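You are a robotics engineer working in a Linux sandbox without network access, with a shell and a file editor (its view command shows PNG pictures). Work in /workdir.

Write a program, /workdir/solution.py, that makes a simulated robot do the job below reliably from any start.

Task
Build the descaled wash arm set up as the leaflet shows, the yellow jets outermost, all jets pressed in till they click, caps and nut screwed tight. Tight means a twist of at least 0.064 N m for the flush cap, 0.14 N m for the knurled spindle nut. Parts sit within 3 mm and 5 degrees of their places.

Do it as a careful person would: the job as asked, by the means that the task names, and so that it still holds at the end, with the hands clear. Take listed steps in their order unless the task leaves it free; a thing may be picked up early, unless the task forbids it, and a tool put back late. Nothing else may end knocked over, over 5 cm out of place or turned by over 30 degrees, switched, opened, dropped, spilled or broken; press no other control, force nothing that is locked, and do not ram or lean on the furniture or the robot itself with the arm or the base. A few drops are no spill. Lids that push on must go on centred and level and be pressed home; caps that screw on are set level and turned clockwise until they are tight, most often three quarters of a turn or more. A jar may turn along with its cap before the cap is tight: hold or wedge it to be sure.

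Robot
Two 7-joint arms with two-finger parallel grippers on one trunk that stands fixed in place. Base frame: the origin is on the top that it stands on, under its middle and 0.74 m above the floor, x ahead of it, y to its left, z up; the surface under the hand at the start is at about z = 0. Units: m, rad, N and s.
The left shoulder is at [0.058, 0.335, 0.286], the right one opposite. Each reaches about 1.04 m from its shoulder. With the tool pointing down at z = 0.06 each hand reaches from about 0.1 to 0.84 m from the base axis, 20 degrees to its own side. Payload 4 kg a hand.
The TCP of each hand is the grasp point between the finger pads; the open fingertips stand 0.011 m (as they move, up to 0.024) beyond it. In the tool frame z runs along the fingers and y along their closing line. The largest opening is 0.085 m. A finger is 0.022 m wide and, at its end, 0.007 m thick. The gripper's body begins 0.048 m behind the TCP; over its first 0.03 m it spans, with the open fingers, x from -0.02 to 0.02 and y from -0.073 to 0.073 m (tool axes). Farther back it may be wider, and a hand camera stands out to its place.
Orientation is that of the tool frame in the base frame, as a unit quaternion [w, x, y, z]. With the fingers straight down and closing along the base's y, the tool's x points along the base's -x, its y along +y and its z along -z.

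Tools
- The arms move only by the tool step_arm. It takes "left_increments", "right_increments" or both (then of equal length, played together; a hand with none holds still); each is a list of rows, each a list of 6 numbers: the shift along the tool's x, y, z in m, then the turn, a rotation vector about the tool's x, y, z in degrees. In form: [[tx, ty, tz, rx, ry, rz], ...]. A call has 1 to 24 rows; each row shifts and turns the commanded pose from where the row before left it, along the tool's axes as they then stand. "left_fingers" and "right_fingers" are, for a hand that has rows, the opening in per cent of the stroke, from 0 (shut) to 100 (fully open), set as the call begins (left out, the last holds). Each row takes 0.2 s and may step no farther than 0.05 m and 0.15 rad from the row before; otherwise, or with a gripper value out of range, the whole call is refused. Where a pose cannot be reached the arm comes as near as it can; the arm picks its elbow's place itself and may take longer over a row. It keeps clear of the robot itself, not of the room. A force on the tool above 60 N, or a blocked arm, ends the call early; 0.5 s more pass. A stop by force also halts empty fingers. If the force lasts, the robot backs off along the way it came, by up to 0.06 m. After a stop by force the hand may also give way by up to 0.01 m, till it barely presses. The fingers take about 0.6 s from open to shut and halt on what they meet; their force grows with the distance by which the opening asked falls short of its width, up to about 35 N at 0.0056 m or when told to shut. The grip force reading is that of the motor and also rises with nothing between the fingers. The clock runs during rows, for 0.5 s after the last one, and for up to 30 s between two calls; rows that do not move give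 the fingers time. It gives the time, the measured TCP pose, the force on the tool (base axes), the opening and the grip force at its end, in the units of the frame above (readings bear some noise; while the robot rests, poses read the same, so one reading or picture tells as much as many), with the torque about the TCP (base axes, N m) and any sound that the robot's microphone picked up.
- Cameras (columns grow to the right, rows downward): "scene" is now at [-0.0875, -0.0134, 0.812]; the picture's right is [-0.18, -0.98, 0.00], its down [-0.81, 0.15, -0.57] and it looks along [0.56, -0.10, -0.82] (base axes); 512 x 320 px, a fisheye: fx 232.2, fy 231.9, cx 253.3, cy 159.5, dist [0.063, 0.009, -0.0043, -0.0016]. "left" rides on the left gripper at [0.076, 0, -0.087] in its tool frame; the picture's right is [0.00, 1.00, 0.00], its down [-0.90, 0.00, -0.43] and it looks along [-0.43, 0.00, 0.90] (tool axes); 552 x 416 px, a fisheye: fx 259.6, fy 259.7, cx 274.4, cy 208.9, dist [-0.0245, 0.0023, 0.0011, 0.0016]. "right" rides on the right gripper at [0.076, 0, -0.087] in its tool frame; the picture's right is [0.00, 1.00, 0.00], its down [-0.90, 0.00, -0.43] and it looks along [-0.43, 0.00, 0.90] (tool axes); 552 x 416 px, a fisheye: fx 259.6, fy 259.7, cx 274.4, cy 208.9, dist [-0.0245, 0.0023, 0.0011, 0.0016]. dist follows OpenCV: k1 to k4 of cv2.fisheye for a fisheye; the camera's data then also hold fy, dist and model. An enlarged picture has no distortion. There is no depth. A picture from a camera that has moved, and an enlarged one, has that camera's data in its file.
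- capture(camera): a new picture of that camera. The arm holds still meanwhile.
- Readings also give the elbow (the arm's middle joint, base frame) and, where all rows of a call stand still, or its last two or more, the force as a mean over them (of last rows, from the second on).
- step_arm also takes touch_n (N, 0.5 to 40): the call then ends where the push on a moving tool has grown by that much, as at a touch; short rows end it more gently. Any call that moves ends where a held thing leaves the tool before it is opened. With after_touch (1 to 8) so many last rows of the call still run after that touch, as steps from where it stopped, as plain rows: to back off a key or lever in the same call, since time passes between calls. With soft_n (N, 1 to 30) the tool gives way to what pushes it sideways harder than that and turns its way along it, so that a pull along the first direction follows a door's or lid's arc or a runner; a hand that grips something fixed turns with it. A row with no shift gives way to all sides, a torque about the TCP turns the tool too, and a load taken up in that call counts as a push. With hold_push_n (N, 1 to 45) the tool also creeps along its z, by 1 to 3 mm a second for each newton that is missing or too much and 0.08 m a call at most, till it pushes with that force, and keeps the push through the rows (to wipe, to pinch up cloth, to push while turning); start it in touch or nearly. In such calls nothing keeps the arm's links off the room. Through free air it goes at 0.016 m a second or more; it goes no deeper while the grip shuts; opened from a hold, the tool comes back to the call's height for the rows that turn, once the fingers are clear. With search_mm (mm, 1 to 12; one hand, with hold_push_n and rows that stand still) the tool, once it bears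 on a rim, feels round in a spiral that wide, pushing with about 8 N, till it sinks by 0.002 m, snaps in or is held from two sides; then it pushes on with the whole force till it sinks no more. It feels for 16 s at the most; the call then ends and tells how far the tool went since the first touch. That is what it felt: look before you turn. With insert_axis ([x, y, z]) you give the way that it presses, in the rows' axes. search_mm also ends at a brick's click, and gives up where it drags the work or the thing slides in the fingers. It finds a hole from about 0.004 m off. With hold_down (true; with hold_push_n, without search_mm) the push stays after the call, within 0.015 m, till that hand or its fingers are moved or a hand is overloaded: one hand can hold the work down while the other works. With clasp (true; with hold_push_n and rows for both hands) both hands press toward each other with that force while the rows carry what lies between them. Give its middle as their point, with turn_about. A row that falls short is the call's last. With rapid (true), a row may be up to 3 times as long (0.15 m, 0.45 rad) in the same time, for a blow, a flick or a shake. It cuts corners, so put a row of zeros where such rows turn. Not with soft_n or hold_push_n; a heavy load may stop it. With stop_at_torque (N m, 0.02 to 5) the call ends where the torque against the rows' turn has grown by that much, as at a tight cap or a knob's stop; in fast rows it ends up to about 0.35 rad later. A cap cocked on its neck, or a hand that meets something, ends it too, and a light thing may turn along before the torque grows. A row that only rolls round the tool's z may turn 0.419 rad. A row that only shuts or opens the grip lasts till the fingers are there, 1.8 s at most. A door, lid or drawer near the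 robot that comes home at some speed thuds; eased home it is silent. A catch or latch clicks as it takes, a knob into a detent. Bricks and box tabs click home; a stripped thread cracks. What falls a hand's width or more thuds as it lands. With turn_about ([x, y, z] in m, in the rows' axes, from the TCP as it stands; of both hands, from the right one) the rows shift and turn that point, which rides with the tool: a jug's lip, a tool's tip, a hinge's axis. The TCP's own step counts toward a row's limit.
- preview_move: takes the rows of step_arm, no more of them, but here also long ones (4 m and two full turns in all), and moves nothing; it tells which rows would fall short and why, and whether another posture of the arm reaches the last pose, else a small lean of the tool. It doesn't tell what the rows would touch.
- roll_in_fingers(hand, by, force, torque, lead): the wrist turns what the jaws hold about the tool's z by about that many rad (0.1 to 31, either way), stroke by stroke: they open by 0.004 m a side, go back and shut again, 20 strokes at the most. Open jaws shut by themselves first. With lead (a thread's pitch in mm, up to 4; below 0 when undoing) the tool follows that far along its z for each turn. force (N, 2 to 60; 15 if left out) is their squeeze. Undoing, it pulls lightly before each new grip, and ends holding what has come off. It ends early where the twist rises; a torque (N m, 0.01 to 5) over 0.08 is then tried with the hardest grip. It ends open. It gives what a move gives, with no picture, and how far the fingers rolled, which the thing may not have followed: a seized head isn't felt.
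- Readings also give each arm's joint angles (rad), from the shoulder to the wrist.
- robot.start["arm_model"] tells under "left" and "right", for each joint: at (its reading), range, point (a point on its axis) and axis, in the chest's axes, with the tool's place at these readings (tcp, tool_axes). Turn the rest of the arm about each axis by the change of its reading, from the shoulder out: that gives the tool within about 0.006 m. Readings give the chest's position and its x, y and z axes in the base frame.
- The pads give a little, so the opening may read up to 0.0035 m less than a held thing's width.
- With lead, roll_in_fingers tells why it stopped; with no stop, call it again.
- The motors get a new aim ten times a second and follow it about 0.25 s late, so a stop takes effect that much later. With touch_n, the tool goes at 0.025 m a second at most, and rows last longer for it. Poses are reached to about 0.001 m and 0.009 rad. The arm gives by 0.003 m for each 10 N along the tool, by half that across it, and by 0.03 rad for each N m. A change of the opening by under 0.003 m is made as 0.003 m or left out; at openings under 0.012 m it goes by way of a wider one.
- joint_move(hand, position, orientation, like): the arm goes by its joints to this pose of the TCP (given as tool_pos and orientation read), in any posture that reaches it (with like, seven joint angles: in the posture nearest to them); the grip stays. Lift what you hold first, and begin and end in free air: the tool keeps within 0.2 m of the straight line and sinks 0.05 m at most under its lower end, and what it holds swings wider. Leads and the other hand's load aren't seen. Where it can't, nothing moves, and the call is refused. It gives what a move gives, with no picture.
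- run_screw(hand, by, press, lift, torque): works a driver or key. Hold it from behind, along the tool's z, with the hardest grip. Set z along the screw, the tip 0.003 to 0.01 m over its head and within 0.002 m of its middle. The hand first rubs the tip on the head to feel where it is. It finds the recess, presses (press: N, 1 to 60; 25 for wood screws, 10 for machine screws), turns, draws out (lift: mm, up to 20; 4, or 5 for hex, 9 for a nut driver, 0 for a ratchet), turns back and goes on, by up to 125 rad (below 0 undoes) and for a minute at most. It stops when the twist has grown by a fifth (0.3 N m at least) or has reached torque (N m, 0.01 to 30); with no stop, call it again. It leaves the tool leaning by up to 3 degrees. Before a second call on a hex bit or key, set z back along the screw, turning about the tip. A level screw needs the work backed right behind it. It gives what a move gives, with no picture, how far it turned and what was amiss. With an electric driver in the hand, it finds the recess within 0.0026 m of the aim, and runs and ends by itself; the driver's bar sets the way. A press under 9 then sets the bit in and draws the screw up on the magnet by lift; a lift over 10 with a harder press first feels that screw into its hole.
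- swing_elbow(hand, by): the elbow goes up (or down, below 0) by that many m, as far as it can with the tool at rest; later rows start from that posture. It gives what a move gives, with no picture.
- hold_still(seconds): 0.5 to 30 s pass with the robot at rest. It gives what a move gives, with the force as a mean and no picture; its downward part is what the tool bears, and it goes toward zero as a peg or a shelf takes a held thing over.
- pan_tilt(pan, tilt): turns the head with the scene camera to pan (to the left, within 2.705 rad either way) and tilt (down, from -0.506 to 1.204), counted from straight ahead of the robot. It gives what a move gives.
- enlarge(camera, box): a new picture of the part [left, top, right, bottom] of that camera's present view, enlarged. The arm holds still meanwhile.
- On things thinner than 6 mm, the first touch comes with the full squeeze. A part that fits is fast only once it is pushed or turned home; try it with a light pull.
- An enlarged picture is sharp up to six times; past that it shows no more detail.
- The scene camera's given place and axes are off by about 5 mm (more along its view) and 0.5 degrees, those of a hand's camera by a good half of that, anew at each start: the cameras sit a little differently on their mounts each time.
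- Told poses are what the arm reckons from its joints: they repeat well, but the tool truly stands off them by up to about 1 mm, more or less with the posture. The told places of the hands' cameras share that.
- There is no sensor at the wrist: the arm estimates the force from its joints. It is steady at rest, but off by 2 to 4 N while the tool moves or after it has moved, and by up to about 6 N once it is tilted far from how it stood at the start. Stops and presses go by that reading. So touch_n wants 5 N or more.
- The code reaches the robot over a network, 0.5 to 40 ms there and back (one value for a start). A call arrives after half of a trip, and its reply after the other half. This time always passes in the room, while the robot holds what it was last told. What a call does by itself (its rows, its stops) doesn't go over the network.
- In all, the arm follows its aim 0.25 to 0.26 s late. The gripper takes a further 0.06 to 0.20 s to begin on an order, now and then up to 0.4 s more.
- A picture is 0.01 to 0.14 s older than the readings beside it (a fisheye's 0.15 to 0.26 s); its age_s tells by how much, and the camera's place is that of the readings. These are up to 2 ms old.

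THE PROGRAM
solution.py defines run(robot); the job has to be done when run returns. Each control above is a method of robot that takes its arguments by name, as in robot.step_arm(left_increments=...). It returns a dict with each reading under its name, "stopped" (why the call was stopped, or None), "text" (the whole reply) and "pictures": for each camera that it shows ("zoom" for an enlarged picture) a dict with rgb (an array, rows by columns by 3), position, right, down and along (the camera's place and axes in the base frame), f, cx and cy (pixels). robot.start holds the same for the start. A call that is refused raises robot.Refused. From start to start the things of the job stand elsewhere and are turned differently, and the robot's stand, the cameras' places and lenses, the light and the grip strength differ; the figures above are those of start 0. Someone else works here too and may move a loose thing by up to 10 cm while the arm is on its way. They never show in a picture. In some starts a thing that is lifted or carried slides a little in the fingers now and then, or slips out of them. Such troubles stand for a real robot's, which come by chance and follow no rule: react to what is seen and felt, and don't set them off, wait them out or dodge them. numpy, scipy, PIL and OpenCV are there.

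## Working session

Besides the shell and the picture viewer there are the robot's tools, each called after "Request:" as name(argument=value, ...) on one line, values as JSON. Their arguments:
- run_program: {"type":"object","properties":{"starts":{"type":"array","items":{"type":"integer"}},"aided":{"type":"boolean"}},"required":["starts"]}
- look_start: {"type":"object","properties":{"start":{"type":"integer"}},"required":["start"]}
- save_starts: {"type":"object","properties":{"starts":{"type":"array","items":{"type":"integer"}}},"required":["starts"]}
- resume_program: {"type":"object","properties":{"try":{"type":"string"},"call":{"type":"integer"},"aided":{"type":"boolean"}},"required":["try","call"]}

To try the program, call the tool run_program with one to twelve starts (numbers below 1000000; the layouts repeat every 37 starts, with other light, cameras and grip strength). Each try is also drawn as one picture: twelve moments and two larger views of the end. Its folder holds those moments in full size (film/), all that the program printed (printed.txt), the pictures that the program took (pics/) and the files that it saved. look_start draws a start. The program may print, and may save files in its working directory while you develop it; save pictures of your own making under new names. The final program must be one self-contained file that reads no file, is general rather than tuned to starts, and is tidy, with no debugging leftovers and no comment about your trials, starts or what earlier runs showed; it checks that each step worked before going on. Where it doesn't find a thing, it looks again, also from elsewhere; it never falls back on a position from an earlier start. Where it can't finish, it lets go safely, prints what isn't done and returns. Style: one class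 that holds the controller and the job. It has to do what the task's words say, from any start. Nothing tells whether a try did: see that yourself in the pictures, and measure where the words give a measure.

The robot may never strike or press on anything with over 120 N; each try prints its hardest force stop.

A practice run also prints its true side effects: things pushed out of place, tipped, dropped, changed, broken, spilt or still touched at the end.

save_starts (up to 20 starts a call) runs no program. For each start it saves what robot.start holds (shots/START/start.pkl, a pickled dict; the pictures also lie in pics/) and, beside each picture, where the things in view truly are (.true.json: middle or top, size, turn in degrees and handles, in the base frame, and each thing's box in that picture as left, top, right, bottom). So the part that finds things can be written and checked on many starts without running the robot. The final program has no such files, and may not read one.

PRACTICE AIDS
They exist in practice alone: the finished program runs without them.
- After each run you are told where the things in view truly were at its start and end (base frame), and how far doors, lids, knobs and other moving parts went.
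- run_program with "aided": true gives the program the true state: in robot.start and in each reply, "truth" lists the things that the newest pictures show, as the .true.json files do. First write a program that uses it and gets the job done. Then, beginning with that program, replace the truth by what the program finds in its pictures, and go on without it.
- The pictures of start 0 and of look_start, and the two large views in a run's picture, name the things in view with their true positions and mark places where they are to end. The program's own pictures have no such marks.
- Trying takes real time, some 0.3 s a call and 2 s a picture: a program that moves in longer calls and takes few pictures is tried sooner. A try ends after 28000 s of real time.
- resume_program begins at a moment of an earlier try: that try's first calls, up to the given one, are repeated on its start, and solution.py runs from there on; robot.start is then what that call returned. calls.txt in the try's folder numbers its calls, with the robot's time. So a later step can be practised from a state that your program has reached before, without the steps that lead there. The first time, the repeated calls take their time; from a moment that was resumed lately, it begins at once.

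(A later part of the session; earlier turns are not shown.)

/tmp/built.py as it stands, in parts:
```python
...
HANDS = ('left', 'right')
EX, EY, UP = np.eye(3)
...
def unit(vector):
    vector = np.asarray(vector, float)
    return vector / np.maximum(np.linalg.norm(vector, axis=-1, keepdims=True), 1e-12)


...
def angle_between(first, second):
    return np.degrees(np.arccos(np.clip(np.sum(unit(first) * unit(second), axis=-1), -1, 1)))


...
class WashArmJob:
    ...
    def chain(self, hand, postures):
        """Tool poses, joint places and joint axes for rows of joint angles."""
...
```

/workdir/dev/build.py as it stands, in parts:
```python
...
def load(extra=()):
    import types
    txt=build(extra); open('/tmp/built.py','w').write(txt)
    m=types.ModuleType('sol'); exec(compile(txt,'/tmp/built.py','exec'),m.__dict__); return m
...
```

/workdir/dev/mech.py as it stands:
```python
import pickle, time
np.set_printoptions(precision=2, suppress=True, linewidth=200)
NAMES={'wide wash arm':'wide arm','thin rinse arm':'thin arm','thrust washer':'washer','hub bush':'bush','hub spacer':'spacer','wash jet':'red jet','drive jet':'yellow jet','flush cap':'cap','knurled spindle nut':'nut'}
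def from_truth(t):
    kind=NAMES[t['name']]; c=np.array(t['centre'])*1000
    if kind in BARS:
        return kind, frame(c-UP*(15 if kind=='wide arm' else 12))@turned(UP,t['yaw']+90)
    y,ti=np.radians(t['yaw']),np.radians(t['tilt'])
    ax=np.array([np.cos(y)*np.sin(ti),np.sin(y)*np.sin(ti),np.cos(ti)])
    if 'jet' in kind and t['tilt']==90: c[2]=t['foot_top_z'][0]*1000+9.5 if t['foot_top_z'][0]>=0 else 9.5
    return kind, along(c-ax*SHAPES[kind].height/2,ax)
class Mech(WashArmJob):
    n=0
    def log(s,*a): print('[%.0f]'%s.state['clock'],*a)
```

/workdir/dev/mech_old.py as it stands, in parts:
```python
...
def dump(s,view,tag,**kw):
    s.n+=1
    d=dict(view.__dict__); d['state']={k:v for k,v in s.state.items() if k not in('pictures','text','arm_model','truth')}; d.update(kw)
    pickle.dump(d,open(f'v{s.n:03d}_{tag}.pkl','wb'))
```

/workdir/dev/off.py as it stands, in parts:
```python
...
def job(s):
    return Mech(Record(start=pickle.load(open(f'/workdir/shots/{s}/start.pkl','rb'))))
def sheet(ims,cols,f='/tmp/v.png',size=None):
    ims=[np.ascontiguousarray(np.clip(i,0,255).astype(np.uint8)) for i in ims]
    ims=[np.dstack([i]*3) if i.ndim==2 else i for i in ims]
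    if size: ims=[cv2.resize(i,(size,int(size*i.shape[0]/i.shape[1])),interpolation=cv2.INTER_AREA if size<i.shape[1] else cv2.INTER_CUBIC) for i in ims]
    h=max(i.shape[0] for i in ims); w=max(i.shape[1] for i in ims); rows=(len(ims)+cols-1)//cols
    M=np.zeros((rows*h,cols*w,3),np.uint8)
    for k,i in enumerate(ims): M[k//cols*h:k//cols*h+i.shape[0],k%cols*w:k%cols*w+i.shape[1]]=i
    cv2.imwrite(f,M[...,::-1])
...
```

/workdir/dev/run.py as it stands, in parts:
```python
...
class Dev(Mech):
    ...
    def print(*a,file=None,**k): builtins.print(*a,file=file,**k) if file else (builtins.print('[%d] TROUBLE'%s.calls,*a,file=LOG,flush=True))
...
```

```bash
cd /workdir; cat > /tmp/legs.py <<'EOF'
from off import *
import re,ast
rows=[]
for f in sorted(glob.glob('/workdir/runs/03[0-7]_*/legs.txt')):
    run=f.split('/')[-2]; log=open(f.replace('legs','log')).read()
    stops={int(m) for m in re.findall(r'\[(\d+) \d+\] JOINT STOP stopped \(\w+ hand\): the held',log)}
    refused={int(m) for m in re.findall(r'\[(\d+) \d+\] REFUSED',log)}
    prev=None
    for l in open(f):
        m=re.match(r'(\d+) (\w+) (\w+) (\w+) (\[.*?\]) (\[.*?\]) (\[.*?\])',l)
        if not m: continue
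        n=int(m[1])
        if n in stops or n in refused or n==prev: prev=n; continue
        prev=n
        rows.append((run,n,m[2],m[3]=='True',*[np.array(ast.literal_eval(m[k])) for k in (5,6,7)]))
pickle.dump(rows,open('/tmp/legs.pkl','wb')); print(len(rows))
s=job(39)
out=[]
for h in HANDS:
    R=[r for r in rows if r[2]==h]; A,B,C=(np.array([r[k] for r in R]) for k in (4,5,6))
    T,P,_=s.chain(h,B); T2,P2,_=s.chain(h,C); T0,P0,_=s.chain(h,A)
    dev=np.linalg.norm(P[:,3]-P2[:,3],axis=1); dq=np.abs(B-C).max(1)
    print(h,len(R),'elbow dev pct',np.percentile(dev,[50,90,99,99.5,99.9]),(dev>30).sum(),(dev>60).sum())
    for k in np.argsort(-dev)[:32]:
        print(R[k][0],R[k][1],'dev %.0f dq %.2f'%(dev[k],dq[k]),'elb',P[k,3].round(),'->',P2[k,3].round(),'from',P0[k,3].round(),'wr',P[k,5].round(),'tool',T[k,:3,3].round(),B[k].round(1))
EOF
./pp /tmp/legs.py
```

```text
7667
left 3469 elbow dev pct [  3.42  10.59  23.01  29.29 173.07] 16 14
037_start42 813 dev 454 dq 1.49 elb [240. -38. 386.] -> [328. 347. 610.] from [ 41.  80. 624.] wr [ 93. 140. 600.] tool [-66. 400. 545.] [ 1.2  1.3 -2.9  2.1  0.1  0.9  1.5]
037_start56 1198 dev 244 dq 0.84 elb [440. 284. 461.] -> [298. 392. 628.] from [312. 241. 611.] wr [365.  93. 699.] tool [ 77. 140. 800.] [ 0.2  1.2 -2.4  1.4 -0.5  1.2 -1.2]
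037_start39 478 dev 234 dq 3.73 elb [438. 286. 467.] -> [326. 451. 589.] from [373. 194. 532.] wr [297. 165. 720.] tool [ 50. 244. 550.] [ 0.2  1.1 -2.7  1.6 -0.   1.8  2.9]
037_start50 855 dev 175 dq 0.60 elb [257. 541. 592.] -> [ 93. 533. 653.] from [ 96. 418. 696.] wr [245. 286. 776.] tool [ 60.  77. 642.] [ 2.3 -0.8  0.6  1.6 -0.2  1.3 -1.6]
037_start39 962 dev 171 dq 0.54 elb [456. 461. 344.] -> [375. 539. 472.] from [404. 380. 524.] wr [285. 314. 563.] tool [ -5. 334. 457.] [-0.3  1.4 -2.7  2.2 -0.2  1.3  0.2]
037_start59 25 dev 157 dq 1.09 elb [313. 135. 561.] -> [241. 238. 655.] from [276. 332. 647.] wr [255. -28. 824.] tool [ 113.  -27. 1099.] [ 0.7  0.9 -2.3  0.8 -0.9  0.6  0.1]
037_start56 846 dev 156 dq 1.46 elb [247. 156. 621.] -> [179. 281. 687.] from [ 89. 323. 706.] wr [174.  62. 912.] tool [  26.   59. 1184.] [ 0.8  0.7 -2.5  0.7 -0.5  0.4 -2. ]
037_start56 1197 dev 155 dq 0.45 elb [347. 124. 515.] -> [312. 241. 611.] from [444. 168. 343.] wr [ 68.  45. 637.] tool [-151.  247.  553.] [ 0.7  1.  -2.2  1.8 -0.3  1.2 -1. ]
033_start41 1161 dev 155 dq 0.66 elb [191. 123. 628.] -> [276. 252. 639.] from [ 28. 238. 695.] wr [116. 243. 909.] tool [-112.  354.  731.] [-2.2 -0.6  0.   1.1  0.4  1.8 -1.8]
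037_start56 1196 dev 129 dq 0.35 elb [432. 146. 217.] -> [444. 168. 343.] from [427. 151. 391.] wr [245. -76. 336.] tool [ 61. -42. 583.] [ 0.5  1.8 -1.9  1.8 -0.8  1.  -0.8]
037_start59 27 dev 111 dq 0.79 elb [ -8.  80. 618.] -> [-93. 150. 634.] from [-33. 269. 692.] wr [ 46. 161. 917.] tool [ 326.  240. 1021.] [-1.3 -0.7 -0.1  1.  -1.1  1.  -0.1]
033_start20 963 dev 85 dq 0.51 elb [318. 113. 538.] -> [353. 189. 554.] from [225. 102. 599.] wr [312.  96. 852.] tool [ 22. 199. 887.] [-2.5 -0.9  0.1  0.9  0.3  1.5  0.1]
037_start59 626 dev 72 dq 0.52 elb [163. 122. 637.] -> [ 93. 125. 652.] from [ -8. 382. 698.] wr [193. 206. 939.] tool [  92.  296. 1217.] [-2.1 -0.6 -0.3  0.8  1.2  0.4  2.8]
037_start56 1195 dev 62 dq 0.19 elb [435. 143. 330.] -> [427. 151. 391.] from [419. 151. 413.] wr [ 261. -114.  378.] tool [-11. -71. 520.] [ 0.5  1.5 -1.7  1.7 -0.6  1.1 -0.6]
037_start56 1191 dev 48 dq 0.18 elb [423. 145. 393.] -> [410. 154. 439.] from [344. 183. 560.] wr [ 289. -135.  440.] tool [ -19. -103.  435.] [ 0.5  1.3 -1.7  1.5 -0.2  1.2 -0.4]
037_start42 1253 dev 30 dq 0.10 elb [244. 115. 598.] -> [261. 139. 603.] from [ 90. 207. 688.] wr [ 15. 231. 779.] tool [-50. 340. 497.] [ 0.9  0.7 -2.8  1.6  0.1  1.8 -2.5]
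033_start10 231 dev 29 dq 0.10 elb [-25. 620. 580.] -> [-50. 626. 565.] from [ 74. 603. 606.] wr [140. 654. 314.] tool [ 80. 443.  95.] [ 1.2 -0.8  2.4  2.3  0.4  1.1  2.6]
033_start20 1381 dev 29 dq 0.09 elb [264. 540. 589.] -> [246. 527. 608.] from [270. 487. 615.] wr [412. 263. 569.] tool [296. 176. 296.] [-0.8  0.8 -1.7  1.8  0.3  1.4 -2.5]
037_start56 1194 dev 29 dq 0.10 elb [426. 147. 385.] -> [419. 151. 413.] from [410. 154. 439.] wr [ 274. -128.  406.] tool [-24. -87. 478.] [ 0.5  1.3 -1.6  1.6 -0.5  1.2 -0.4]
037_start42 1254 dev 29 dq 0.09 elb [374. 184. 526.] -> [364. 200. 547.] from [261. 139. 603.] wr [188. -44. 637.] tool [-27. 100. 467.] [ 0.5  1.  -2.   1.5 -0.   1.7 -2.4]
033_start20 918 dev 29 dq 0.09 elb [280.  85. 548.] -> [282.  66. 527.] from [280.  87. 550.] wr [436. 274. 351.] tool [224. 217. 132.] [-2.3 -0.9 -2.1  2.1 -0.6  1.6 -2.7]
037_start42 1252 dev 28 dq 0.09 elb [ 82. 181. 679.] -> [ 90. 207. 688.] from [ 67. 325. 707.] wr [-214.  261.  752.] tool [-214.  358.  458.] [ 1.5  0.4 -1.9  1.5  0.1  1.7 -2.5]
037_start39 444 dev 28 dq 0.15 elb [-49. 161. 656.] -> [-49. 187. 667.] from [ 26. 127. 653.] wr [142.  69. 888.] tool [ 220. -113.  651.] [-1.  -0.5 -1.   0.9 -1.1  1.8 -1.5]
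037_start48 479 dev 27 dq 0.10 elb [142.  81. 615.] -> [163.  97. 622.] from [114. 293. 702.] wr [-55. 307. 707.] tool [-119.  239.  412.] [ 1.3  0.7 -2.7  1.9  0.6  1.9 -1.5]
037_start45 203 dev 27 dq 0.09 elb [ 17. 123. 650.] -> [ 34. 141. 662.] from [ 84. 291. 705.] wr [-176.  368.  605.] tool [-84. 485. 334.] [ 1.8  0.5 -2.   2.  -0.   1.3 -1.8]
037_start59 228 dev 27 dq 0.10 elb [ 72.  38. 589.] -> [ 56.  23. 574.] from [359.  87. 456.] wr [263.  36. 340.] tool [ 94. 168. 117.] [-1.7 -0.8 -2.3  2.1 -0.5  1.3 -2.2]
033_start20 1378 dev 26 dq 0.08 elb [290. 492. 599.] -> [270. 487. 615.] from [247. 437. 648.] wr [330. 182. 572.] tool [249. 114. 281.] [-0.6  0.7 -1.8  1.9  0.4  1.3 -2.1]
033_start41 811 dev 26 dq 0.07 elb [409. 255. 509.] -> [396. 259. 530.] from [355. 328. 587.] wr [195.  40. 428.] tool [-52. 215. 364.] [ 0.2  1.  -1.6  2.2 -0.3  1.4 -1.7]
033_start10 241 dev 26 dq 0.13 elb [ 56. 483. 678.] -> [ 41. 502. 670.] from [-47. 629. 563.] wr [282. 640. 526.] tool [280. 507. 247.] [ 1.4 -0.4  2.2  1.9 -0.   1.4  2.6]
033_start10 605 dev 25 dq 0.09 elb [172. 591. 597.] -> [172. 571. 612.] from [237. 503. 627.] wr [430. 462. 471.] tool [314. 375. 198.] [-1.1  0.8 -1.3  1.9  0.4  1.4 -1.8]
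037_start48 477 dev 25 dq 0.07 elb [-73. 389. 681.] -> [-96. 391. 672.] from [157. 163. 660.] wr [-61.  88. 594.] tool [173. 249. 472.] [ 0.4 -0.3 -1.3  2.   0.7  1.9 -2.1]
037_start59 1358 dev 24 dq 0.12 elb [ 63.  72. 619.] -> [ 46.  58. 607.] from [-162.  210.  623.] wr [276. -59. 428.] tool [386. 131. 209.] [-1.6 -0.6 -2.4  1.8  0.4  1.1 -2.1]
right 4198 elbow dev pct [  3.42  10.57  19.66  23.52 143.45] 13 8
033_start38 3 dev 354 dq 3.25 elb [-207. -543.  531.] -> [-187. -196.  599.] from [-111. -471.  644.] wr [-150. -423.  816.] tool [ 149. -373.  750.] [ 0.7 -0.9 -0.2  1.3  0.5  1.5  2.5]
033_start21 520 dev 264 dq 0.81 elb [ 414. -311.  513.] -> [ 228. -424.  661.] from [ 183. -247.  680.] wr [ 280. -120.  723.] tool [  3. -99. 588.] [ 0.1  1.  -2.4  1.5  0.1  1.4  2.1]
037_start59 142 dev 219 dq 0.70 elb [ 287. -591.  526.] -> [ 127. -518.  657.] from [  42. -329.  707.] wr [ 405. -417.  760.] tool [ 193. -200.  700.] [-0.8  1.  -2.4  1.3 -0.3  1.6  0.8]
033_start24 5 dev 163 dq 0.49 elb [-218. -537.  526.] -> [ -78. -607.  571.] from [-170. -513.  587.] wr [-164. -430.  816.] tool [ 136. -395.  747.] [ 0.6 -1.  -0.2  1.3  0.5  1.6  2.5]
033_start15 3 dev 145 dq 0.61 elb [ -90. -609.  563.] -> [  -2. -532.  650.] from [   6. -397.  698.] wr [-283. -500.  786.] tool [-159. -241.  670.] [ 1.1 -0.8 -0.9  1.1  0.2  1.8  2.2]
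033_start37 713 dev 136 dq 0.88 elb [  -6. -564.  630.] -> [  98. -487.  675.] from [  32. -384.  702.] wr [-105. -474.  914.] tool [ -13. -189.  995.] [ 1.3 -0.6 -0.5  0.9  0.5  1.1 -0.4]
033_start24 394 dev 83 dq 0.27 elb [398. -98. 380.] -> [ 396. -138.  452.] from [ 386. -161.  493.] wr [ 99. -36. 454.] tool [ 117. -214.  707.] [ 0.6  1.4 -2.   2.2 -1.4  1.6 -1.7]
033_start24 395 dev 64 dq 0.19 elb [394. -79. 236.] -> [399. -80. 300.] from [ 396. -138.  452.] wr [118.  58. 295.] tool [191. 157. 578.] [ 0.7  1.7 -1.7  2.  -1.9  1.5 -1.6]
033_start24 393 dev 53 dq 0.17 elb [ 387. -124.  454.] -> [ 386. -161.  493.] from [ 362. -157.  523.] wr [  77. -102.  503.] tool [  92. -376.  646.] [ 0.6  1.2 -2.2  2.3 -1.2  1.6 -1.7]
037_start51 747 dev 45 dq 0.37 elb [ -30. -582.  611.] -> [  -1. -557.  635.] from [  95. -467.  683.] wr [-225. -529.  852.] tool [-419. -293.  902.] [ 1.2 -0.7 -1.   0.9 -0.1  0.9 -0.7]
033_start20 1283 dev 41 dq 0.13 elb [ -29. -613.  585.] -> [   9. -606.  599.] from [ 134. -147.  658.] wr [ -66. -301.  610.] tool [ 179. -121.  667.] [ 1.2 -0.8 -0.5  2.2  1.4  1.   1.1]
037_start42 40 dev 31 dq 0.10 elb [ -53. -207.  673.] -> [ -56. -178.  661.] from [ -46. -166.  659.] wr [ 244. -202.  567.] tool [ 248. -175.  259.] [ 2.4  0.4  2.3  2.2 -0.4  1.2 -1.7]
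033_start17 206 dev 30 dq 0.17 elb [ 203. -422.  671.] -> [ 177. -437.  676.] from [ -76. -229.  671.] wr [  51. -148.  681.] tool [ 149. -161.  388.] [ 2.5 -0.4  0.5  1.9  0.5  1.8 -2.6]
037_start59 171 dev 29 dq 0.11 elb [ 258. -108.  584.] -> [253. -84. 569.] from [ 281. -156.  599.] wr [ 422. -218.  340.] tool [ 208. -210.  117.] [-2.4 -0.8 -2.3  2.1 -0.5  1.4 -2.3]
033_start20 713 dev 27 dq 0.09 elb [-180. -464.  605.] -> [-159. -480.  612.] from [-100. -509.  632.] wr [ -40. -219.  745.] tool [ 237. -305.  637.] [ 0.5 -0.7 -0.5  1.7  0.8  1.5 -0.3]
037_start59 210 dev 26 dq 0.11 elb [ 334. -154.  554.] -> [ 332. -132.  539.] from [ 256. -124.  597.] wr [ 534. -268.  340.] tool [ 364. -399.  117.] [-2.6 -0.9 -2.4  1.7  0.   1.3 -1.8]
037_start46 742 dev 26 dq 0.06 elb [361. -54. 388.] -> [354. -57. 413.] from [ 328. -463.  582.] wr [ 56. -48. 313.] tool [ 150. -245.   93.] [ 0.8  1.3 -1.4  2.4  0.8  1.7 -1.1]
037_start42 680 dev 25 dq 0.09 elb [  64. -557.  641.] -> [  52. -575.  628.] from [  87. -560.  638.] wr [ 254. -529.  391.] tool [ 184. -486.   93.] [ 1.5 -0.6  2.1  2.4  0.7  0.9  2.6]
037_start43 158 dev 24 dq 0.11 elb [  86. -542.  649.] -> [  62. -546.  647.] from [110. -41. 588.] wr [  19. -247.  563.] tool [  66. -115.  287.] [ 1.7 -0.5 -0.1  2.4  0.2  0.9 -2.6]
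037_start46 754 dev 24 dq 0.07 elb [ 320. -153.  566.] -> [ 311. -167.  582.] from [355. -59. 416.] wr [ 26. -63. 501.] tool [  86. -165.  215.] [ 0.6  0.9 -1.8  2.2  0.6  1.6 -0.6]
037_start42 620 dev 24 dq 0.10 elb [-157. -582.  544.] -> [-176. -579.  531.] from [ -45. -408.  686.] wr [  -3. -617.  272.] tool [ 164. -426.   95.] [ 0.8 -0.9  2.5  2.4  0.   0.8  2.5]
037_start59 201 dev 24 dq 0.10 elb [136.  -4. 542.] -> [122.   9. 528.] from [ -5. -76. 615.] wr [362.  78. 340.] tool [407. 288. 117.] [-1.8 -0.9 -2.5  1.6 -1.8  0.7  2.3]
033_start15 722 dev 23 dq 0.08 elb [ 280. -258.  638.] -> [ 266. -272.  649.] from [ 303. -232.  615.] wr [ 45. -49. 624.] tool [  55. -184.  345.] [ 0.4  0.6 -1.9  1.9  0.2  1.8 -1. ]
037_start50 926 dev 23 dq 0.08 elb [ -13. -653.  545.] -> [ -33. -644.  551.] from [ 100. -452.  687.] wr [ 133. -398.  655.] tool [ 401. -531.  576.] [ 1.3 -0.9  0.3  2.1  1.6  1.6 -0.4]
037_start42 708 dev 23 dq 0.09 elb [ 175. -545.  629.] -> [ 170. -565.  618.] from [  23. -604.  603.] wr [ 412. -504.  426.] tool [ 303. -550.  140.] [ 2.  -0.6  2.2  2.   0.8  1.2  2.2]
037_start42 1243 dev 23 dq 0.11 elb [  97. -486.  675.] -> [  84. -468.  683.] from [  65. -274.  703.] wr [ 287. -276.  539.] tool [ 269. -172.  248.] [ 1.7 -0.4  1.2  2.2  0.1  0.9 -2. ]
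033_start40 112 dev 23 dq 0.11 elb [ 116. -112.  642.] -> [ 125. -130.  651.] from [  80. -103.  640.] wr [ 347. -119.  430.] tool [ 239. -164.  143.] [ 1.4  0.6  1.   2.1 -0.5  1.2  2.4]
033_start41 63 dev 22 dq 0.06 elb [ -28. -205.  678.] -> [ -14. -221.  686.] from [  15. -251.  697.] wr [215. -57. 546.] tool [192.  72. 266.] [ 2.3  0.4  1.6  2.  -0.9  1.   1.4]
037_start59 159 dev 22 dq 0.08 elb [ 159. -147.  652.] -> [ 161. -127.  641.] from [ 207. -173.  648.] wr [ 340. -276.  429.] tool [ 232. -230.  143.] [-2.1 -0.5 -2.   2.3 -0.6  1.2 -1.8]
033_start37 160 dev 21 dq 0.07 elb [ 268. -157.  608.] -> [ 261. -172.  621.] from [ 186. -229.  675.] wr [ 420. -389.  459.] tool [ 406. -412.  151.] [ 0.7  0.7  1.4  2.  -0.7  1.1  2. ]
037_start56 29 dev 21 dq 0.06 elb [  55. -352.  706.] -> [  41. -367.  705.] from [ -45. -408.  686.] wr [ 269. -582.  681.] tool [ 347. -531.  386.] [ 0.8 -0.1  1.6  1.6 -0.2  1.4  1.8]
037_start56 177 dev 21 dq 0.09 elb [ 111. -559.  635.] -> [  90. -563.  635.] from [119. -38. 583.] wr [  45. -257.  694.] tool [ 183. -177.  429.] [ 1.8 -0.6  0.   2.   0.5  1.6 -0.8]
```

```bash
cd /workdir; cat > /tmp/legs2.py <<'EOF'
from off import *
rows=pickle.load(open('/tmp/legs.pkl','rb')); s=job(39)
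D,F,W,SW,RZ,E=[],[],[],[],[],[]
for h in HANDS:
    R=[r for r in rows if r[2]==h]; A,B,C=(np.array([r[k] for r in R]) for k in (4,5,6))
    T,P,_=s.chain(h,B); T2,P2,_=s.chain(h,C)
    D+=list(np.linalg.norm(P[:,3]-P2[:,3],axis=1)); F+=list(P[:,3,2]-P[:,5,2]); W+=list(P[:,5,2]); RZ+=list(P[:,3,2]-T[:,2,3]); E+=list(P[:,3,2])
    sh=s.arms[h].shoulder; a=unit(P[:,5]-sh); ab=unit(UP-a*a[:,2:]); e=P[:,3]-sh; e=unit(e-a*(e*a).sum(1,keepdims=True)); SW+=list(angle_between(e,ab))
D,F,W,SW,RZ,E=map(np.array,(D,F,W,SW,RZ,E))
def tab(name,X,edges):
    print(name)
    for lo,hi in zip(edges,edges[1:]):
        m=(X>=lo)&(X<hi)
        if m.any(): print('  %5d %5d n %4d  >30: %3d  >60: %3d  max %.0f'%(lo,hi,m.sum(),(D[m]>30).sum(),(D[m]>60).sum(),D[m].max()))
tab('elbow-wrist',F,[-400,-250,-200,-150,-100,-70,-40,-20,0,30,60,100,200,500])
tab('elbow-tool',RZ,[-700,-300,-200,-150,-100,-50,0,50,100,200,900])
tab('wrist z',W,[0,300,400,500,600,650,700,750,800,1000])
tab('swivel',SW,[0,15,30,45,60,75,90,105,120,180])
import matplotlib; matplotlib.use('Agg'); import matplotlib.pyplot as plt
f,ax=plt.subplots(1,2,figsize=(14,6))
for a,X,n in ((ax[0],F,'elbow-wrist'),(ax[1],RZ,'elbow-tool')):
    a.scatter(X,SW,c='0.7',s=5); m=D>30; a.scatter(X[m],SW[m],c='r',s=D[m]/4); a.set_xlabel(n)
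plt.savefig('/tmp/v.png',dpi=80)
EOF
./pp /tmp/legs2.py
```

```text
elbow-wrist
   -400  -250 n  184  >30:  10  >60:  10  max 354
   -250  -200 n   94  >30:   7  >60:   6  max 454
   -200  -150 n   69  >30:   2  >60:   1  max 175
   -150  -100 n  113  >30:   2  >60:   2  max 155
   -100   -70 n  100  >30:   1  >60:   1  max 83
    -70   -40 n  111  >30:   4  >60:   2  max 64
    -40   -20 n   67  >30:   1  >60:   0  max 41
    -20     0 n  250  >30:   1  >60:   0  max 30
      0    30 n  219  >30:   0  >60:   0  max 29
     30    60 n  296  >30:   0  >60:   0  max 27
     60   100 n  789  >30:   0  >60:   0  max 26
    100   200 n 3732  >30:   1  >60:   0  max 31
    200   500 n 1643  >30:   0  >60:   0  max 29
elbow-tool
   -700  -300 n  160  >30:  10  >60:  10  max 244
   -300  -200 n   58  >30:   3  >60:   2  max 354
   -200  -150 n   33  >30:   4  >60:   3  max 454
   -150  -100 n   32  >30:   3  >60:   3  max 171
   -100   -50 n   27  >30:   4  >60:   3  max 264
    -50     0 n   42  >30:   2  >60:   1  max 155
      0    50 n   32  >30:   0  >60:   0  max 28
     50   100 n   30  >30:   0  >60:   0  max 29
    100   200 n  149  >30:   1  >60:   0  max 30
    200   900 n 7104  >30:   2  >60:   0  max 31
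wrist z
      0   300 n   45  >30:   1  >60:   1  max 64
    300   400 n 1148  >30:   2  >60:   2  max 129
    400   500 n 3186  >30:   2  >60:   1  max 83
    500   600 n 1987  >30:   4  >60:   2  max 454
    600   650 n  274  >30:   2  >60:   1  max 155
    650   700 n  283  >30:   2  >60:   1  max 244
    700   750 n  231  >30:   2  >60:   2  max 264
    750   800 n  127  >30:   4  >60:   3  max 219
    800  1000 n  361  >30:  10  >60:   9  max 354
swivel
      0    15 n 3787  >30:   0  >60:   0  max 24
     15    30 n 2117  >30:   1  >60:   0  max 30
     30    45 n 1118  >30:   1  >60:   0  max 31
     45    60 n  422  >30:   0  >60:   0  max 27
     60    75 n   86  >30:   1  >60:   0  max 41
     75    90 n   36  >30:   1  >60:   0  max 48
     90   105 n   31  >30:   9  >60:   6  max 175
    105   120 n   23  >30:   4  >60:   4  max 264
    120   180 n   47  >30:  12  >60:  12  max 454Traceback (most recent call last):
  File "/tmp/legs2.py", line 19, in <module>
    import matplotlib; matplotlib.use('Agg'); import matplotlib.pyplot as plt
    ^^^^^^^^^^^^^^^^^
ModuleNotFoundError: No module named 'matplotlib'
```

```bash
cd /workdir; sh() { awk -v a=$2 -v b=$3 '{n=$1; gsub(/[\[\]]/,"",n); if (n+0>=a && n+0<=b) print}' runs/037_start$1/log.txt | cut -c1-215; echo; }; sh 39 1100 1200; sh 43 1060 1150; sh 51 1140 1225; sh 60 1060 1175
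```

```text
[1101 1980] measure spacer True sup 0.83 v[131, 132] (-0.7 0.1 70.5|0.00 -0.02 1.00 y-0.31) TRUE (-1.2 -0.9 71.0|0.00 0.00 1.00 y0.02)[0.071, 0.095]
[1101 1980] === STEP thin arm (0.0 0.0 95.0|0.00 0.00 1.00 y0.00) cpu 112
[1101 1980] take thin arm left (0, 1) open 32.0 cost 0.0 (198.1 2.3 13.9|-0.01 -0.01 1.00 y1.36)
[1113 1998]    hover fit 0.57 [133] [-0.17 -0.13 -0.03] gap 16.0
[1119 2004]    grip sup 0.65 v[134] 1 moved [ 0.19  1.24 -0.46] [ 0.   -0.3  -0.59] (-53.9 -0.1 176.8|-0.00 0.01 1.00 y0.80) TRUE (-54.2 -1.9 176.0|0.00 0.00 1.00 y0.02)[0.174, 0.202]
[1122 2007]    base 0.53 (1.2 -2.6 -0.1|0.00 0.00 1.00 y-0.09) spin (1.2 -2.6 94.9|0.00 0.00 1.00 y-0.09)
[1123 2008]    lower to 156.0 left -0.4 (0.9 -3.0 155.6|-0.00 -0.00 1.00 y0.15) F [2.5 1.3 0.8] 
[1127 2013]    lower to 145.0 left -0.2 (0.8 -2.6 144.8|-0.00 -0.01 1.00 y-0.50) F [-0.5  0.7 -1.7] 
[1128 2013]    lower to 141.0 left 0.0 (1.0 -2.6 141.1|-0.00 -0.00 1.00 y-0.33) F [ 0.3  0.7 -0.5] 
[1129 2016]    lower to 131.0 left 0.9 (0.9 -2.2 131.9|-0.00 -0.00 1.00 y-0.33) F [ 0.5 -0.4 -2.2] 
[1130 2017]    lower to 102.0 left -0.8 (0.4 -2.4 101.2|-0.00 -0.00 1.00 y-0.50) F [ 0.8  0.9 -0.4] 
[1131 2019]    lower to 97.0 left 0.0 (0.6 -2.6 96.9|-0.00 -0.01 1.00 y-0.33) F [ 1.1  2.  -0.9] 
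[1132 2020]    lower to 94.0 left 1.2 (0.7 -2.5 95.3|-0.00 -0.00 1.00 y-0.33) F [-0.1  1.7  1. ] 
[1146 2050] measure thin arm True sup 0.52 v[135, 136, 137] (1.0 -3.4 94.5|-0.03 0.00 1.00 y-1.08) TRUE (-0.2 -3.9 95.0|0.00 0.00 1.00 y-0.98)[0.095, 0.119]
[1146] TROUBLE fitting the thin arm: the thin arm does not sit right
[1146 2050] === STEP thin arm (0.0 0.0 95.0|0.00 0.00 1.00 y0.00) cpu 114
[1146 2050] take thin arm left (0, 1) open 32.0 cost 0.1 (1.0 -3.4 94.5|-0.03 0.00 1.00 y-1.08)
[1158 2069]    hover fit 0.48 [138] [-0.26 -0.19  0.06] gap 16.0
[1163 2073]    grip sup 0.68 v[139] 1 moved [ 0.48 -0.5  -0.14] [-0.1  -0.42  0.04] (55.2 -0.6 176.2|-0.00 -0.00 1.00 y0.00) TRUE (54.8 -0.8 177.0|0.00 0.00 1.00 y0.02)[0.176, 0.201]
[1166 2076]    base 0.42 (-0.5 -0.7 0.2|0.00 0.00 1.00 y0.05) spin (-0.5 -0.7 95.2|0.00 0.00 1.00 y0.05)
[1167 2077]    lower to 156.0 left -0.0 (-0.0 -0.0 156.0|0.01 -0.00 1.00 y-0.32) F [ 1.5 -0.6 -1.7] 
[1171 2082]    lower to 145.0 left -0.2 (-0.8 -0.8 144.8|-0.00 -0.00 1.00 y0.33) F [ 1.2 -0.3 -0.1] 
[1172 2082]    lower to 141.0 left 0.1 (-1.0 -0.9 141.1|-0.00 -0.00 1.00 y0.16) F [ 1.5  1.2 -1.8] 
[1173 2085]    lower to 131.0 left 0.5 (-0.7 -0.9 131.4|-0.00 -0.00 1.00 y0.33) F [ 0.7 -1.  -3.5] 
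[1174 2086]    lower to 102.0 left -0.2 (-0.8 -0.8 101.9|-0.00 -0.00 1.00 y0.16) F [0.9 1.3 0. ] 
[1175 2088]    lower to 97.0 left -0.3 (-0.7 -0.5 96.7|-0.00 -0.00 1.00 y0.33) F [ 0.1  1.  -1.1] 
[1176 2089]    lower to 94.0 left 1.1 (-0.8 -0.9 95.2|-0.00 -0.01 1.00 y0.33) F [0.7 0.1 2.4] 
[1189 2112] measure thin arm True sup 0.50 v[140, 141, 142] (-0.5 -0.7 95.3|-0.00 -0.00 1.00 y0.46) TRUE (-0.2 -0.9 95.0|0.00 0.00 1.00 y0.02)[0.095, 0.119]
[1189 2112] === STEP bush (0.0 0.0 101.0|0.00 0.00 1.00 y0.00) cpu 115
[1189 2112] ASIDE bush (131.7 467.7 28.8|0.00 0.01 -1.00 y0.02)
[1189 2112] take bush left (120, 1) open 45.9 cost 3.0 (131.7 467.7 28.8|0.00 0.01 -1.00 y0.02)

[1067 1965]    hover fit 0.56 [144] [0.21 0.42 0.17] gap 15.8
[1073 1971]    grip sup 0.48 v[145] 18 moved [-0.28  0.01 -1.07] [-0.    0.62  0.17] (54.9 0.6 176.5|0.01 0.01 1.00 y0.31) TRUE (55.3 0.6 176.0|0.00 0.00 1.00 y-0.00)[0.174, 0.201]
[1076 1974]    base 0.27 (-1.6 0.5 0.1|0.00 0.00 1.00 y0.09) spin (0.0 0.0 95.0|0.00 0.00 1.00 y0.00)
[1077 1976]    lower to 156.0 left -0.6 (0.4 -0.5 155.4|-0.00 -0.00 1.00 y0.15) F [-1.4 -0.6  0. ] 
[1081 1980]    lower to 145.0 left 0.6 (0.4 -0.1 145.6|0.00 0.00 1.00 y0.07) F [-0.1 -1.2 -0.3] 
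[1082 1981]    lower to 141.0 left -0.6 (0.4 -0.4 140.4|-0.00 0.00 1.00 y0.07) F [-0.5 -0.9 -2.8] 
[1083 1983]    lower to 131.0 left -0.3 (0.3 -0.1 130.7|0.00 0.00 1.00 y0.07) F [-0.8  0.3 -1.3] 
[1084 1985]    lower to 102.0 left 0.0 (0.3 0.5 102.0|0.00 0.00 1.00 y0.07) F [-0.5 -0.7 -1.8] 
[1085 1986]    lower to 97.0 left 3.5 (0.6 0.5 100.7|0.00 0.01 1.00 y0.15) F [-0.6 -0.6  5.4] 
[1086 2003]    step_arm None  (5.6 26.8 124.8|-0.00 0.01 -1.00 y87.89) F [-4.1  2.   5.8] M [-0.12, -0.24, 0.05] q [ 1.4   0.62  0.43  1.67 -0.32  0.91 -2.45]
[1087 2004]    lower to 97.0 left 1.1 (4.6 1.5 98.2|0.00 0.00 1.00 y-2.12) F [-5.   1.   9.7] 
[1088 2006]    lower to 94.0 left 4.3 (4.7 0.0 98.3|0.01 0.00 1.00 y-2.12) F [-3.3 -0.1 -1.4] stop
[1100 2030] measure thin arm True sup 0.46 v[146, 147, 148] (4.6 -0.7 95.9|-0.01 -0.00 1.00 y-2.31) TRUE (4.3 -0.4 95.0|0.00 0.00 1.00 y-2.00)[0.095, 0.119]
[1100] TROUBLE fitting the thin arm: the thin arm does not sit right
[1100 2030] === STEP thin arm (0.0 0.0 95.0|0.00 0.00 1.00 y0.00) cpu 126
[1100 2030] take thin arm left (22, 0) open 32.0 cost 0.2 (4.6 -0.7 95.9|-0.01 -0.00 1.00 y-2.31)
[1118 2073]    hover fit 0.51 [149] [ 0.02  0.3  -0.02] gap 15.8
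[1121 2076]    grip sup 0.61 v[150] 1 moved [-0.42 -0.1  -0.05] [ 0.1   0.36 -0.24] (-55.2 -0.6 176.1|0.00 -0.00 1.00 y0.36) TRUE (-54.7 -0.4 175.0|0.00 0.00 1.00 y-0.00)[0.174, 0.2]
[1124 2078]    base 0.67 (-0.1 0.0 0.2|0.00 0.00 1.00 y0.09) spin (-0.1 0.0 95.2|0.00 0.00 1.00 y0.09)
[1125 2080]    lower to 156.0 left -0.5 (0.9 0.0 155.6|0.00 0.00 1.00 y-0.04) F [-2.5 -0.4 -0.3] 
[1129 2084]    lower to 145.0 left -0.0 (0.3 0.6 144.9|-0.00 -0.00 1.00 y-0.17) F [-0.6  0.6  0. ] 
[1130 2085]    lower to 141.0 left 0.1 (0.4 0.9 141.1|-0.00 -0.00 1.00 y-0.17) F [-0.2  1.4  0.7] 
[1131 2087]    lower to 131.0 left 0.8 (0.5 0.3 131.8|-0.00 -0.00 1.00 y-0.17) F [-0.6  1.5  0.5] 
[1132 2089]    lower to 102.0 left -0.8 (0.2 1.1 101.2|-0.00 -0.00 1.00 y-0.17) F [-0.3  0.   0.1] 
[1133 2090]    lower to 97.0 left 0.3 (0.7 0.5 97.3|-0.00 -0.00 1.00 y-0.17) F [-0.8 -0.9  1. ] 
[1134 2092]    lower to 94.0 left 1.4 (0.7 0.8 95.6|-0.00 -0.01 1.00 y-0.09) F [-1.4 -0.7  5.9] 
[1147 2115] measure thin arm True sup 0.52 v[151, 152, 153] (0.9 1.3 94.3|-0.02 -0.01 1.00 y-0.20) TRUE (1.3 0.6 95.0|0.00 0.00 1.00 y-0.00)[0.095, 0.119]
[1147 2115] === STEP bush (0.0 0.0 101.0|0.00 0.00 1.00 y0.00) cpu 129
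[1147 2115] take bush left (45, 0) open 45.9 cost 3.6 (-129.9 313.9 0.5|0.01 -0.00 1.00 y-0.01)

[1140 2013]    lower to 145.0 left 0.0 (-1.0 -0.5 145.0|0.00 0.01 1.00 y-44.52) F [ 1.3 -0.8  0.8] 
[1141 2014]    lower to 141.0 left -0.4 (-1.1 -0.4 140.6|0.00 0.01 1.00 y-44.69) F [ 1.7 -1.5  1.3] 
[1142 2016]    lower to 131.0 left 0.1 (-1.0 -0.3 131.1|0.00 0.01 1.00 y-44.52) F [ 1.  -0.2  0.2] 
[1143 2017]    lower to 127.0 left 0.4 (-1.0 -0.3 127.4|-0.00 0.01 1.00 y-44.52) F [ 1.2 -2.  -0.1] 
[1144 2019]    lower to 120.0 left -0.7 (-1.2 -0.6 119.3|0.00 0.01 1.00 y-44.52) F [ 2.4 -1.5  1.1] 
[1145 2021]    lower to 100.0 left 16.0 (-0.8 -0.1 116.0|0.00 0.01 1.00 y-44.52) F [ 1.2 -0.7  0.6] stop
[1174 2050] TEXT stopped in row 5 (left hand): the held thing left the tool; the commanded pose is now the measured one
[1176 2053] pressed True 151.6:-0 150.5:0 149.1:-0 146.8:1 145.6:0 143.4:1 143.3:3 143.1:8 142.3:11 141.9:14 141.6:16 140.8:19 140.1:21 139.3:23 137.6:23 137.5:26 136.2:26 135.4:32 135.3:33 135.2:37 135.1:42 135.0:4
[1182 2062] measure bush True sup 0.85 v[143, 144] (-0.8 0.7 107.5|0.00 -0.01 1.00 y0.00) TRUE (0.1 0.6 108.5|0.00 0.00 1.00 y45.05)[0.108, 0.136]
[1182] TROUBLE fitting the bush: the bush does not sit right
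[1182 2062] === STEP bush (0.0 0.0 101.0|0.00 0.00 1.00 y0.00) cpu 130
[1208 2086] TEXT stopped in row 5 (left hand): the held thing left the tool; the commanded pose is now the measured one
[1210 2089] pressed True 143.0:2 141.4:1 140.2:1 138.9:2 136.4:2 135.5:2 135.4:6 135.3:10 135.3:14 135.2:16 135.2:20 135.2:24 135.2:28 135.0:30 131.5:27 130.5:30 129.5:32 127.6:31 127.6:34 127.5:38 127.5:42 127.5:45
[1216 2100] measure bush True sup 0.84 v[145, 146] (0.3 0.1 100.5|-0.00 -0.00 1.00 y-0.00) TRUE (0.1 0.6 101.5|0.00 0.00 1.00 y45.05)[0.101, 0.128]
[1216 2100] === STEP washer (0.0 0.0 128.0|0.00 0.00 1.00 y0.00) cpu 131
[1216 2100] take washer left (25, 0) open 47.8 cost 2.1 (65.2 409.8 -0.1|-0.01 -0.02 1.00 y54.20)

[1062 1888]    base 0.77 (-0.7 -0.6 0.0|0.00 0.00 1.00 y0.02) spin (-0.7 -0.6 101.0|0.00 0.00 1.00 y-14.85)
[1063 1889]    lower to 156.0 left 0.4 (-0.6 -0.0 156.4|0.00 0.00 1.00 y-14.97) F [ 0.9  0.2 -2.5] 
[1067 1894]    lower to 145.0 left -0.9 (-0.7 -0.7 144.1|0.00 0.00 1.00 y-14.97) F [ 0.4  1.2 -1.5] 
[1068 1895]    lower to 141.0 left 0.9 (-0.9 -0.5 141.9|0.00 0.00 1.00 y-14.97) F [ 1.2  1.2 -1.5] 
[1069 1897]    lower to 131.0 left -0.2 (-1.3 -0.6 130.8|0.00 0.00 1.00 y-14.97) F [ 2.   1.4 -1.8] 
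[1070 1898]    lower to 127.0 left 0.0 (-1.0 -1.0 127.0|0.00 0.00 1.00 y-14.84) F [ 0.9  2.1 -1.1] 
[1071 1900]    lower to 120.0 left 0.1 (-1.2 -0.3 120.1|0.00 0.00 1.00 y-14.97) F [ 0.6  0.2 -1.5] 
[1072 1902]    lower to 100.0 left 16.7 (-1.3 -0.5 116.7|0.00 0.00 1.00 y-14.86) F [-0.3 -0.2 -0.7] stop
[1102 1928] TEXT stopped in row 1 (left hand): the held thing left the tool; the commanded pose is now the measured one
[1104 1930] pressed False 152.3:-2 150.8:-2 150.0:-2 148.2:-1 145.7:-2 144.9:-1 144.0:2 144.0:6 142.4:7 142.0:9 141.5:12 140.5:15 140.2:17 139.1:20 138.4:22 136.9:24 135.4:23 133.8:23 131.6:22 130.6:23 128.1:22 127.
[1111 1944] measure bush True sup 0.72 v[130, 131] (0.7 0.1 101.3|-0.01 -0.01 1.00 y-0.00) TRUE (1.1 0.3 101.5|0.00 0.00 1.00 y0.13)[0.101, 0.128]
[1111] TROUBLE fitting the bush: the bush is not fast
[1111 1944] === STEP bush (0.0 0.0 101.0|0.00 0.00 1.00 y0.00) cpu 98
[1127 1959] TEXT stopped in row 1 (left hand): the held thing left the tool; the commanded pose is now the measured one
[1129 1962] pressed False 137.5:-2 136.0:-2 133.7:-1 131.5:-2 130.4:-2 128.0:-2 127.7:1 127.6:5 127.6:10 127.6:15 127.5:17 127.9:24 128.0:1
[1135 1970] measure bush True sup 0.81 v[132, 133] (-0.7 -0.3 101.6|0.03 0.03 1.00 y-0.02) TRUE (0.1 0.3 101.5|0.00 0.00 1.00 y0.13)[0.101, 0.128]
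[1135] TROUBLE fitting the bush: the bush is not fast
[1135 1970] === STEP bush (0.0 0.0 101.0|0.00 0.00 1.00 y0.00) cpu 99
[1159 1992] pressed True 137.7:-3 136.7:-3 134.6:-2 133.3:-3 130.9:-2 129.8:-2 128.0:-2 128.0:1 128.0:6 127.9:11 127.9:13 127.9:17 127.9:22 127.8:27 127.5:29 127.5:34 127.5:39 127.4:43
[1165 2004] measure bush True sup 0.74 v[134, 135] (0.2 -0.4 100.8|-0.02 0.00 1.00 y0.00) TRUE (0.1 0.3 101.5|0.00 0.00 1.00 y0.13)[0.101, 0.128]
[1165 2004] === STEP washer (0.0 0.0 128.0|0.00 0.00 1.00 y0.00) cpu 100
[1165 2004] take washer left (25, 0) open 47.8 cost 2.0 (-2.0 400.9 0.1|-0.00 -0.02 1.00 y82.81)
```

```bash
cd /workdir; sh() { awk -v a=$2 -v b=$3 '{n=$1; gsub(/[\[\]]/,"",n); if (n+0>=a && n+0<=b) print}' runs/037_start$1/log.txt | grep -v "REFUSED" | cut -c1-260; echo; }; sh 50 805 900; sh 39 650 690; sh 51 285 330; sh 56 176 215 | grep -v LEG; grep -E "^(18[4-9]|21[0-3]) " runs/037_start56/legs.txt
```

```text
[816 1398] measure yellow jet True sup 0.77 v[108, 109] (-127.1 -163.7 9.9|-1.00 -0.01 -0.01 y0.17) TRUE (-139.6 -151.2 9.5|0.00 -1.00 0.00 y-89.89)[-0.003, 0.022]
[816 1398] aside done True
[816 1398] take yellow jet left (45, 0) open 35.0 cost 1.9 (-127.1 -163.7 9.9|-1.00 -0.01 -0.01 y0.17)
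[831 1435]    hover fit 0.83 [110] [ 0.11  0.21 -0.04] gap 18.9
[831] TROUBLE fitting the yellow jet: the left arm finds no way
[837 1444]    grip sup 0.85 v[111] 1 moved [ 0.09 -0.23  0.09] [-0.07  0.21 -0.07] (-127.2 -160.9 34.0|-1.00 -0.01 0.00 y-17.90) TRUE (-139.8 -147.2 30.5|0.02 -1.00 0.00 y-88.89)[0.021, 0.046]
[841 1448]    lower to 14.5 left -0.1 (-128.1 -160.3 14.5|-1.00 0.00 -0.01 y-14.56) F [-0.1  2.  -0.2] 
[842 1450]    lower to 8.5 left 1.3 (-128.2 -160.3 9.8|-1.00 0.00 -0.01 y-14.56) F [-0.1  2.6  2.4] 
[855 1486] LEG left [1.887, -0.218, -0.607, 1.826, -0.524, 1.396, -1.513] [2.3, -0.764, 0.557, 1.584, -0.192, 1.251, -1.628] now [1.7, -0.52, 0.642, 1.588, -0.728, 1.51, -1.114] other [-1.466, 0.298, 0.047, 1.304, -0.012, 1.597, -0.194]
[858 1492] measure yellow jet True sup 0.79 v[112, 113] (-127.9 -164.1 8.7|-1.00 0.01 0.00 y-53.35) TRUE (-140.6 -151.2 9.5|0.00 -1.00 0.00 y-89.89)[-0.004, 0.023]
[859 1494] === STEP yellow jet (0.3 132.7 59.0|0.00 0.00 1.00 y0.00) cpu 104
[859 1494] take yellow jet left (45, 0) open 35.0 cost 1.8 (-127.9 -164.1 8.7|-1.00 0.01 0.00 y-53.35)
[875 1532]    hover fit 0.83 [114] [ 0.45 -0.07  0.24] gap 18.9
[875] TROUBLE fitting the yellow jet: the left arm finds no way
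[881 1541]    grip sup 0.82 v[115] 1 moved [-0.1   0.18 -0.89] [-0.06 -0.17 -0.07] (-127.5 -160.0 35.1|-1.00 0.00 -0.01 y-0.16) TRUE (-140.4 -146.2 30.5|-0.02 -1.00 0.00 y89.11)[0.021, 0.048]
[885 1545]    lower to 14.5 left 0.5 (-126.6 -160.4 15.0|-1.00 -0.00 -0.00 y-86.39) F [-1.3  2.3  0.6] 
[886 1547]    lower to 8.5 left 1.2 (-127.0 -160.6 9.7|-1.00 -0.01 -0.00 y-86.96) F [-0.5  1.3  6. ] 

[654 1176] measure red jet True sup 0.72 v[96, 97] (148.3 -149.4 8.9|-0.50 -0.87 0.00 y61.21) TRUE (153.1 -168.3 9.5|-0.87 0.50 0.00 y-29.98)[-0.002, 0.021]
[654 1176] aside done True
[654 1176] take red jet left (55, 0) open 35.0 cost 1.9 (148.3 -149.4 8.9|-0.50 -0.87 0.00 y61.21)
[666 1195]    hover fit 0.76 [98] [ 0.33 -0.07  0.03] gap 18.7
[671] TROUBLE fitting the red jet: the left hand falls short
[680 1214]    grip sup 0.76 v[99] 1 moved [ 0.13 -0.29 -0.44] [-0.02 -0.16 -0.03] (240.5 239.3 24.2|-0.00 -0.00 1.00 y60.02) TRUE (240.7 239.2 24.0|0.00 0.00 1.00 y0.02)[0.024, 0.05]
[684 1218]    lower to 5.0 left -0.1 (239.4 240.3 5.0|0.00 0.01 1.00 y59.98) F [ 0.6  2.5 -1.6] 
[685 1220]    lower to -1.0 left 1.0 (239.4 240.3 -0.0|0.00 0.01 1.00 y59.82) F [-0.6  1.7  2.1] 

[286 559]    lower to 5.0 left 0.1 (219.7 -160.1 5.1|-0.00 -0.00 1.00 y-60.16) F [-1.6 -1.   0.4] 
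[287 561]    lower to -1.0 left 0.8 (220.1 -160.6 -0.2|-0.00 -0.00 1.00 y-60.16) F [-1.5 -0.2  0.8] 
[296 577] measure cap True sup 0.75 v[67, 68] (219.5 -160.2 0.0|0.00 -0.00 1.00 y-60.16) TRUE (219.4 -160.4 0.0|0.00 0.00 1.00 y45.05)[0.0, 0.018]
[296 577] aside done True
[296 577] take wide arm right (22, 0) open 52.0 cost 0.3 (97.6 -0.1 14.0|0.01 0.00 1.00 y-0.01)
[305 594]    hover fit 0.63 [69] [ 0.06  0.03 -0.01] gap 36.0
[310] TROUBLE fitting the wide arm: the right hand falls short
[317 614]    grip sup 0.53 v[70] 1 moved [0.28 0.2  0.86] [-0.04  0.12  0.04] (178.6 -440.3 23.8|-0.00 0.01 1.00 y-59.91) TRUE (178.7 -440.5 24.0|0.00 0.00 1.00 y-59.95)[0.023, 0.054]
[321 618]    lower to 5.0 left -0.2 (179.9 -440.8 4.8|0.00 0.00 1.00 y-59.64) F [ 0.1 -1.2 -2.3] 
[322 620]    lower to -1.0 left 1.1 (180.4 -440.7 0.2|0.00 0.00 1.00 y-59.72) F [ 0.4 -1.7 -0.5] 

[181 386] spot cap 0.73 [45, 46] (-169.1 -30.3 -0.7|-0.00 -0.01 1.00 y0.03) TRUE (-169.2 -31.4 0.0|0.00 0.00 1.00 y0.03)[0.0, 0.018]
[212 420] spot washer 0.92 [47, 48] (84.1 460.0 0.4|-0.01 -0.02 1.00 y-10.51) TRUE (81.5 459.7 0.0|0.00 0.00 1.00 y0.03)[0.0, 0.008]

184 right False True [1.199, -0.079, 0.154, 1.702, 0.38, 1.36, -2.726] [1.602, 0.773, 0.368, 1.493, 0.235, 0.506, -1.647] [1.592, 0.773, 0.347, 1.485, 0.262, 0.52, -1.67]
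188 right False True [1.59, 0.773, 0.347, 1.485, 0.26, 0.52, -1.67] [1.551, 0.857, 0.331, 1.241, 0.177, 0.775, -0.815] [1.536, 0.855, 0.304, 1.234, 0.204, 0.785, -0.836]
210 right False True [1.477, 0.895, 0.295, 0.984, 0.141, 1.096, 0.017] [0.846, 1.101, -0.0, 0.725, -0.569, 1.333, 0.963] [0.848, 1.1, 0.002, 0.73, -0.567, 1.33, 0.962]
213 right False True [0.848, 1.1, 0.002, 0.73, -0.567, 1.33, 0.962] [0.534, 0.697, 0.272, 1.179, -0.365, 1.579, -0.453] [0.536, 0.696, 0.276, 1.182, -0.367, 1.576, -0.452]
```

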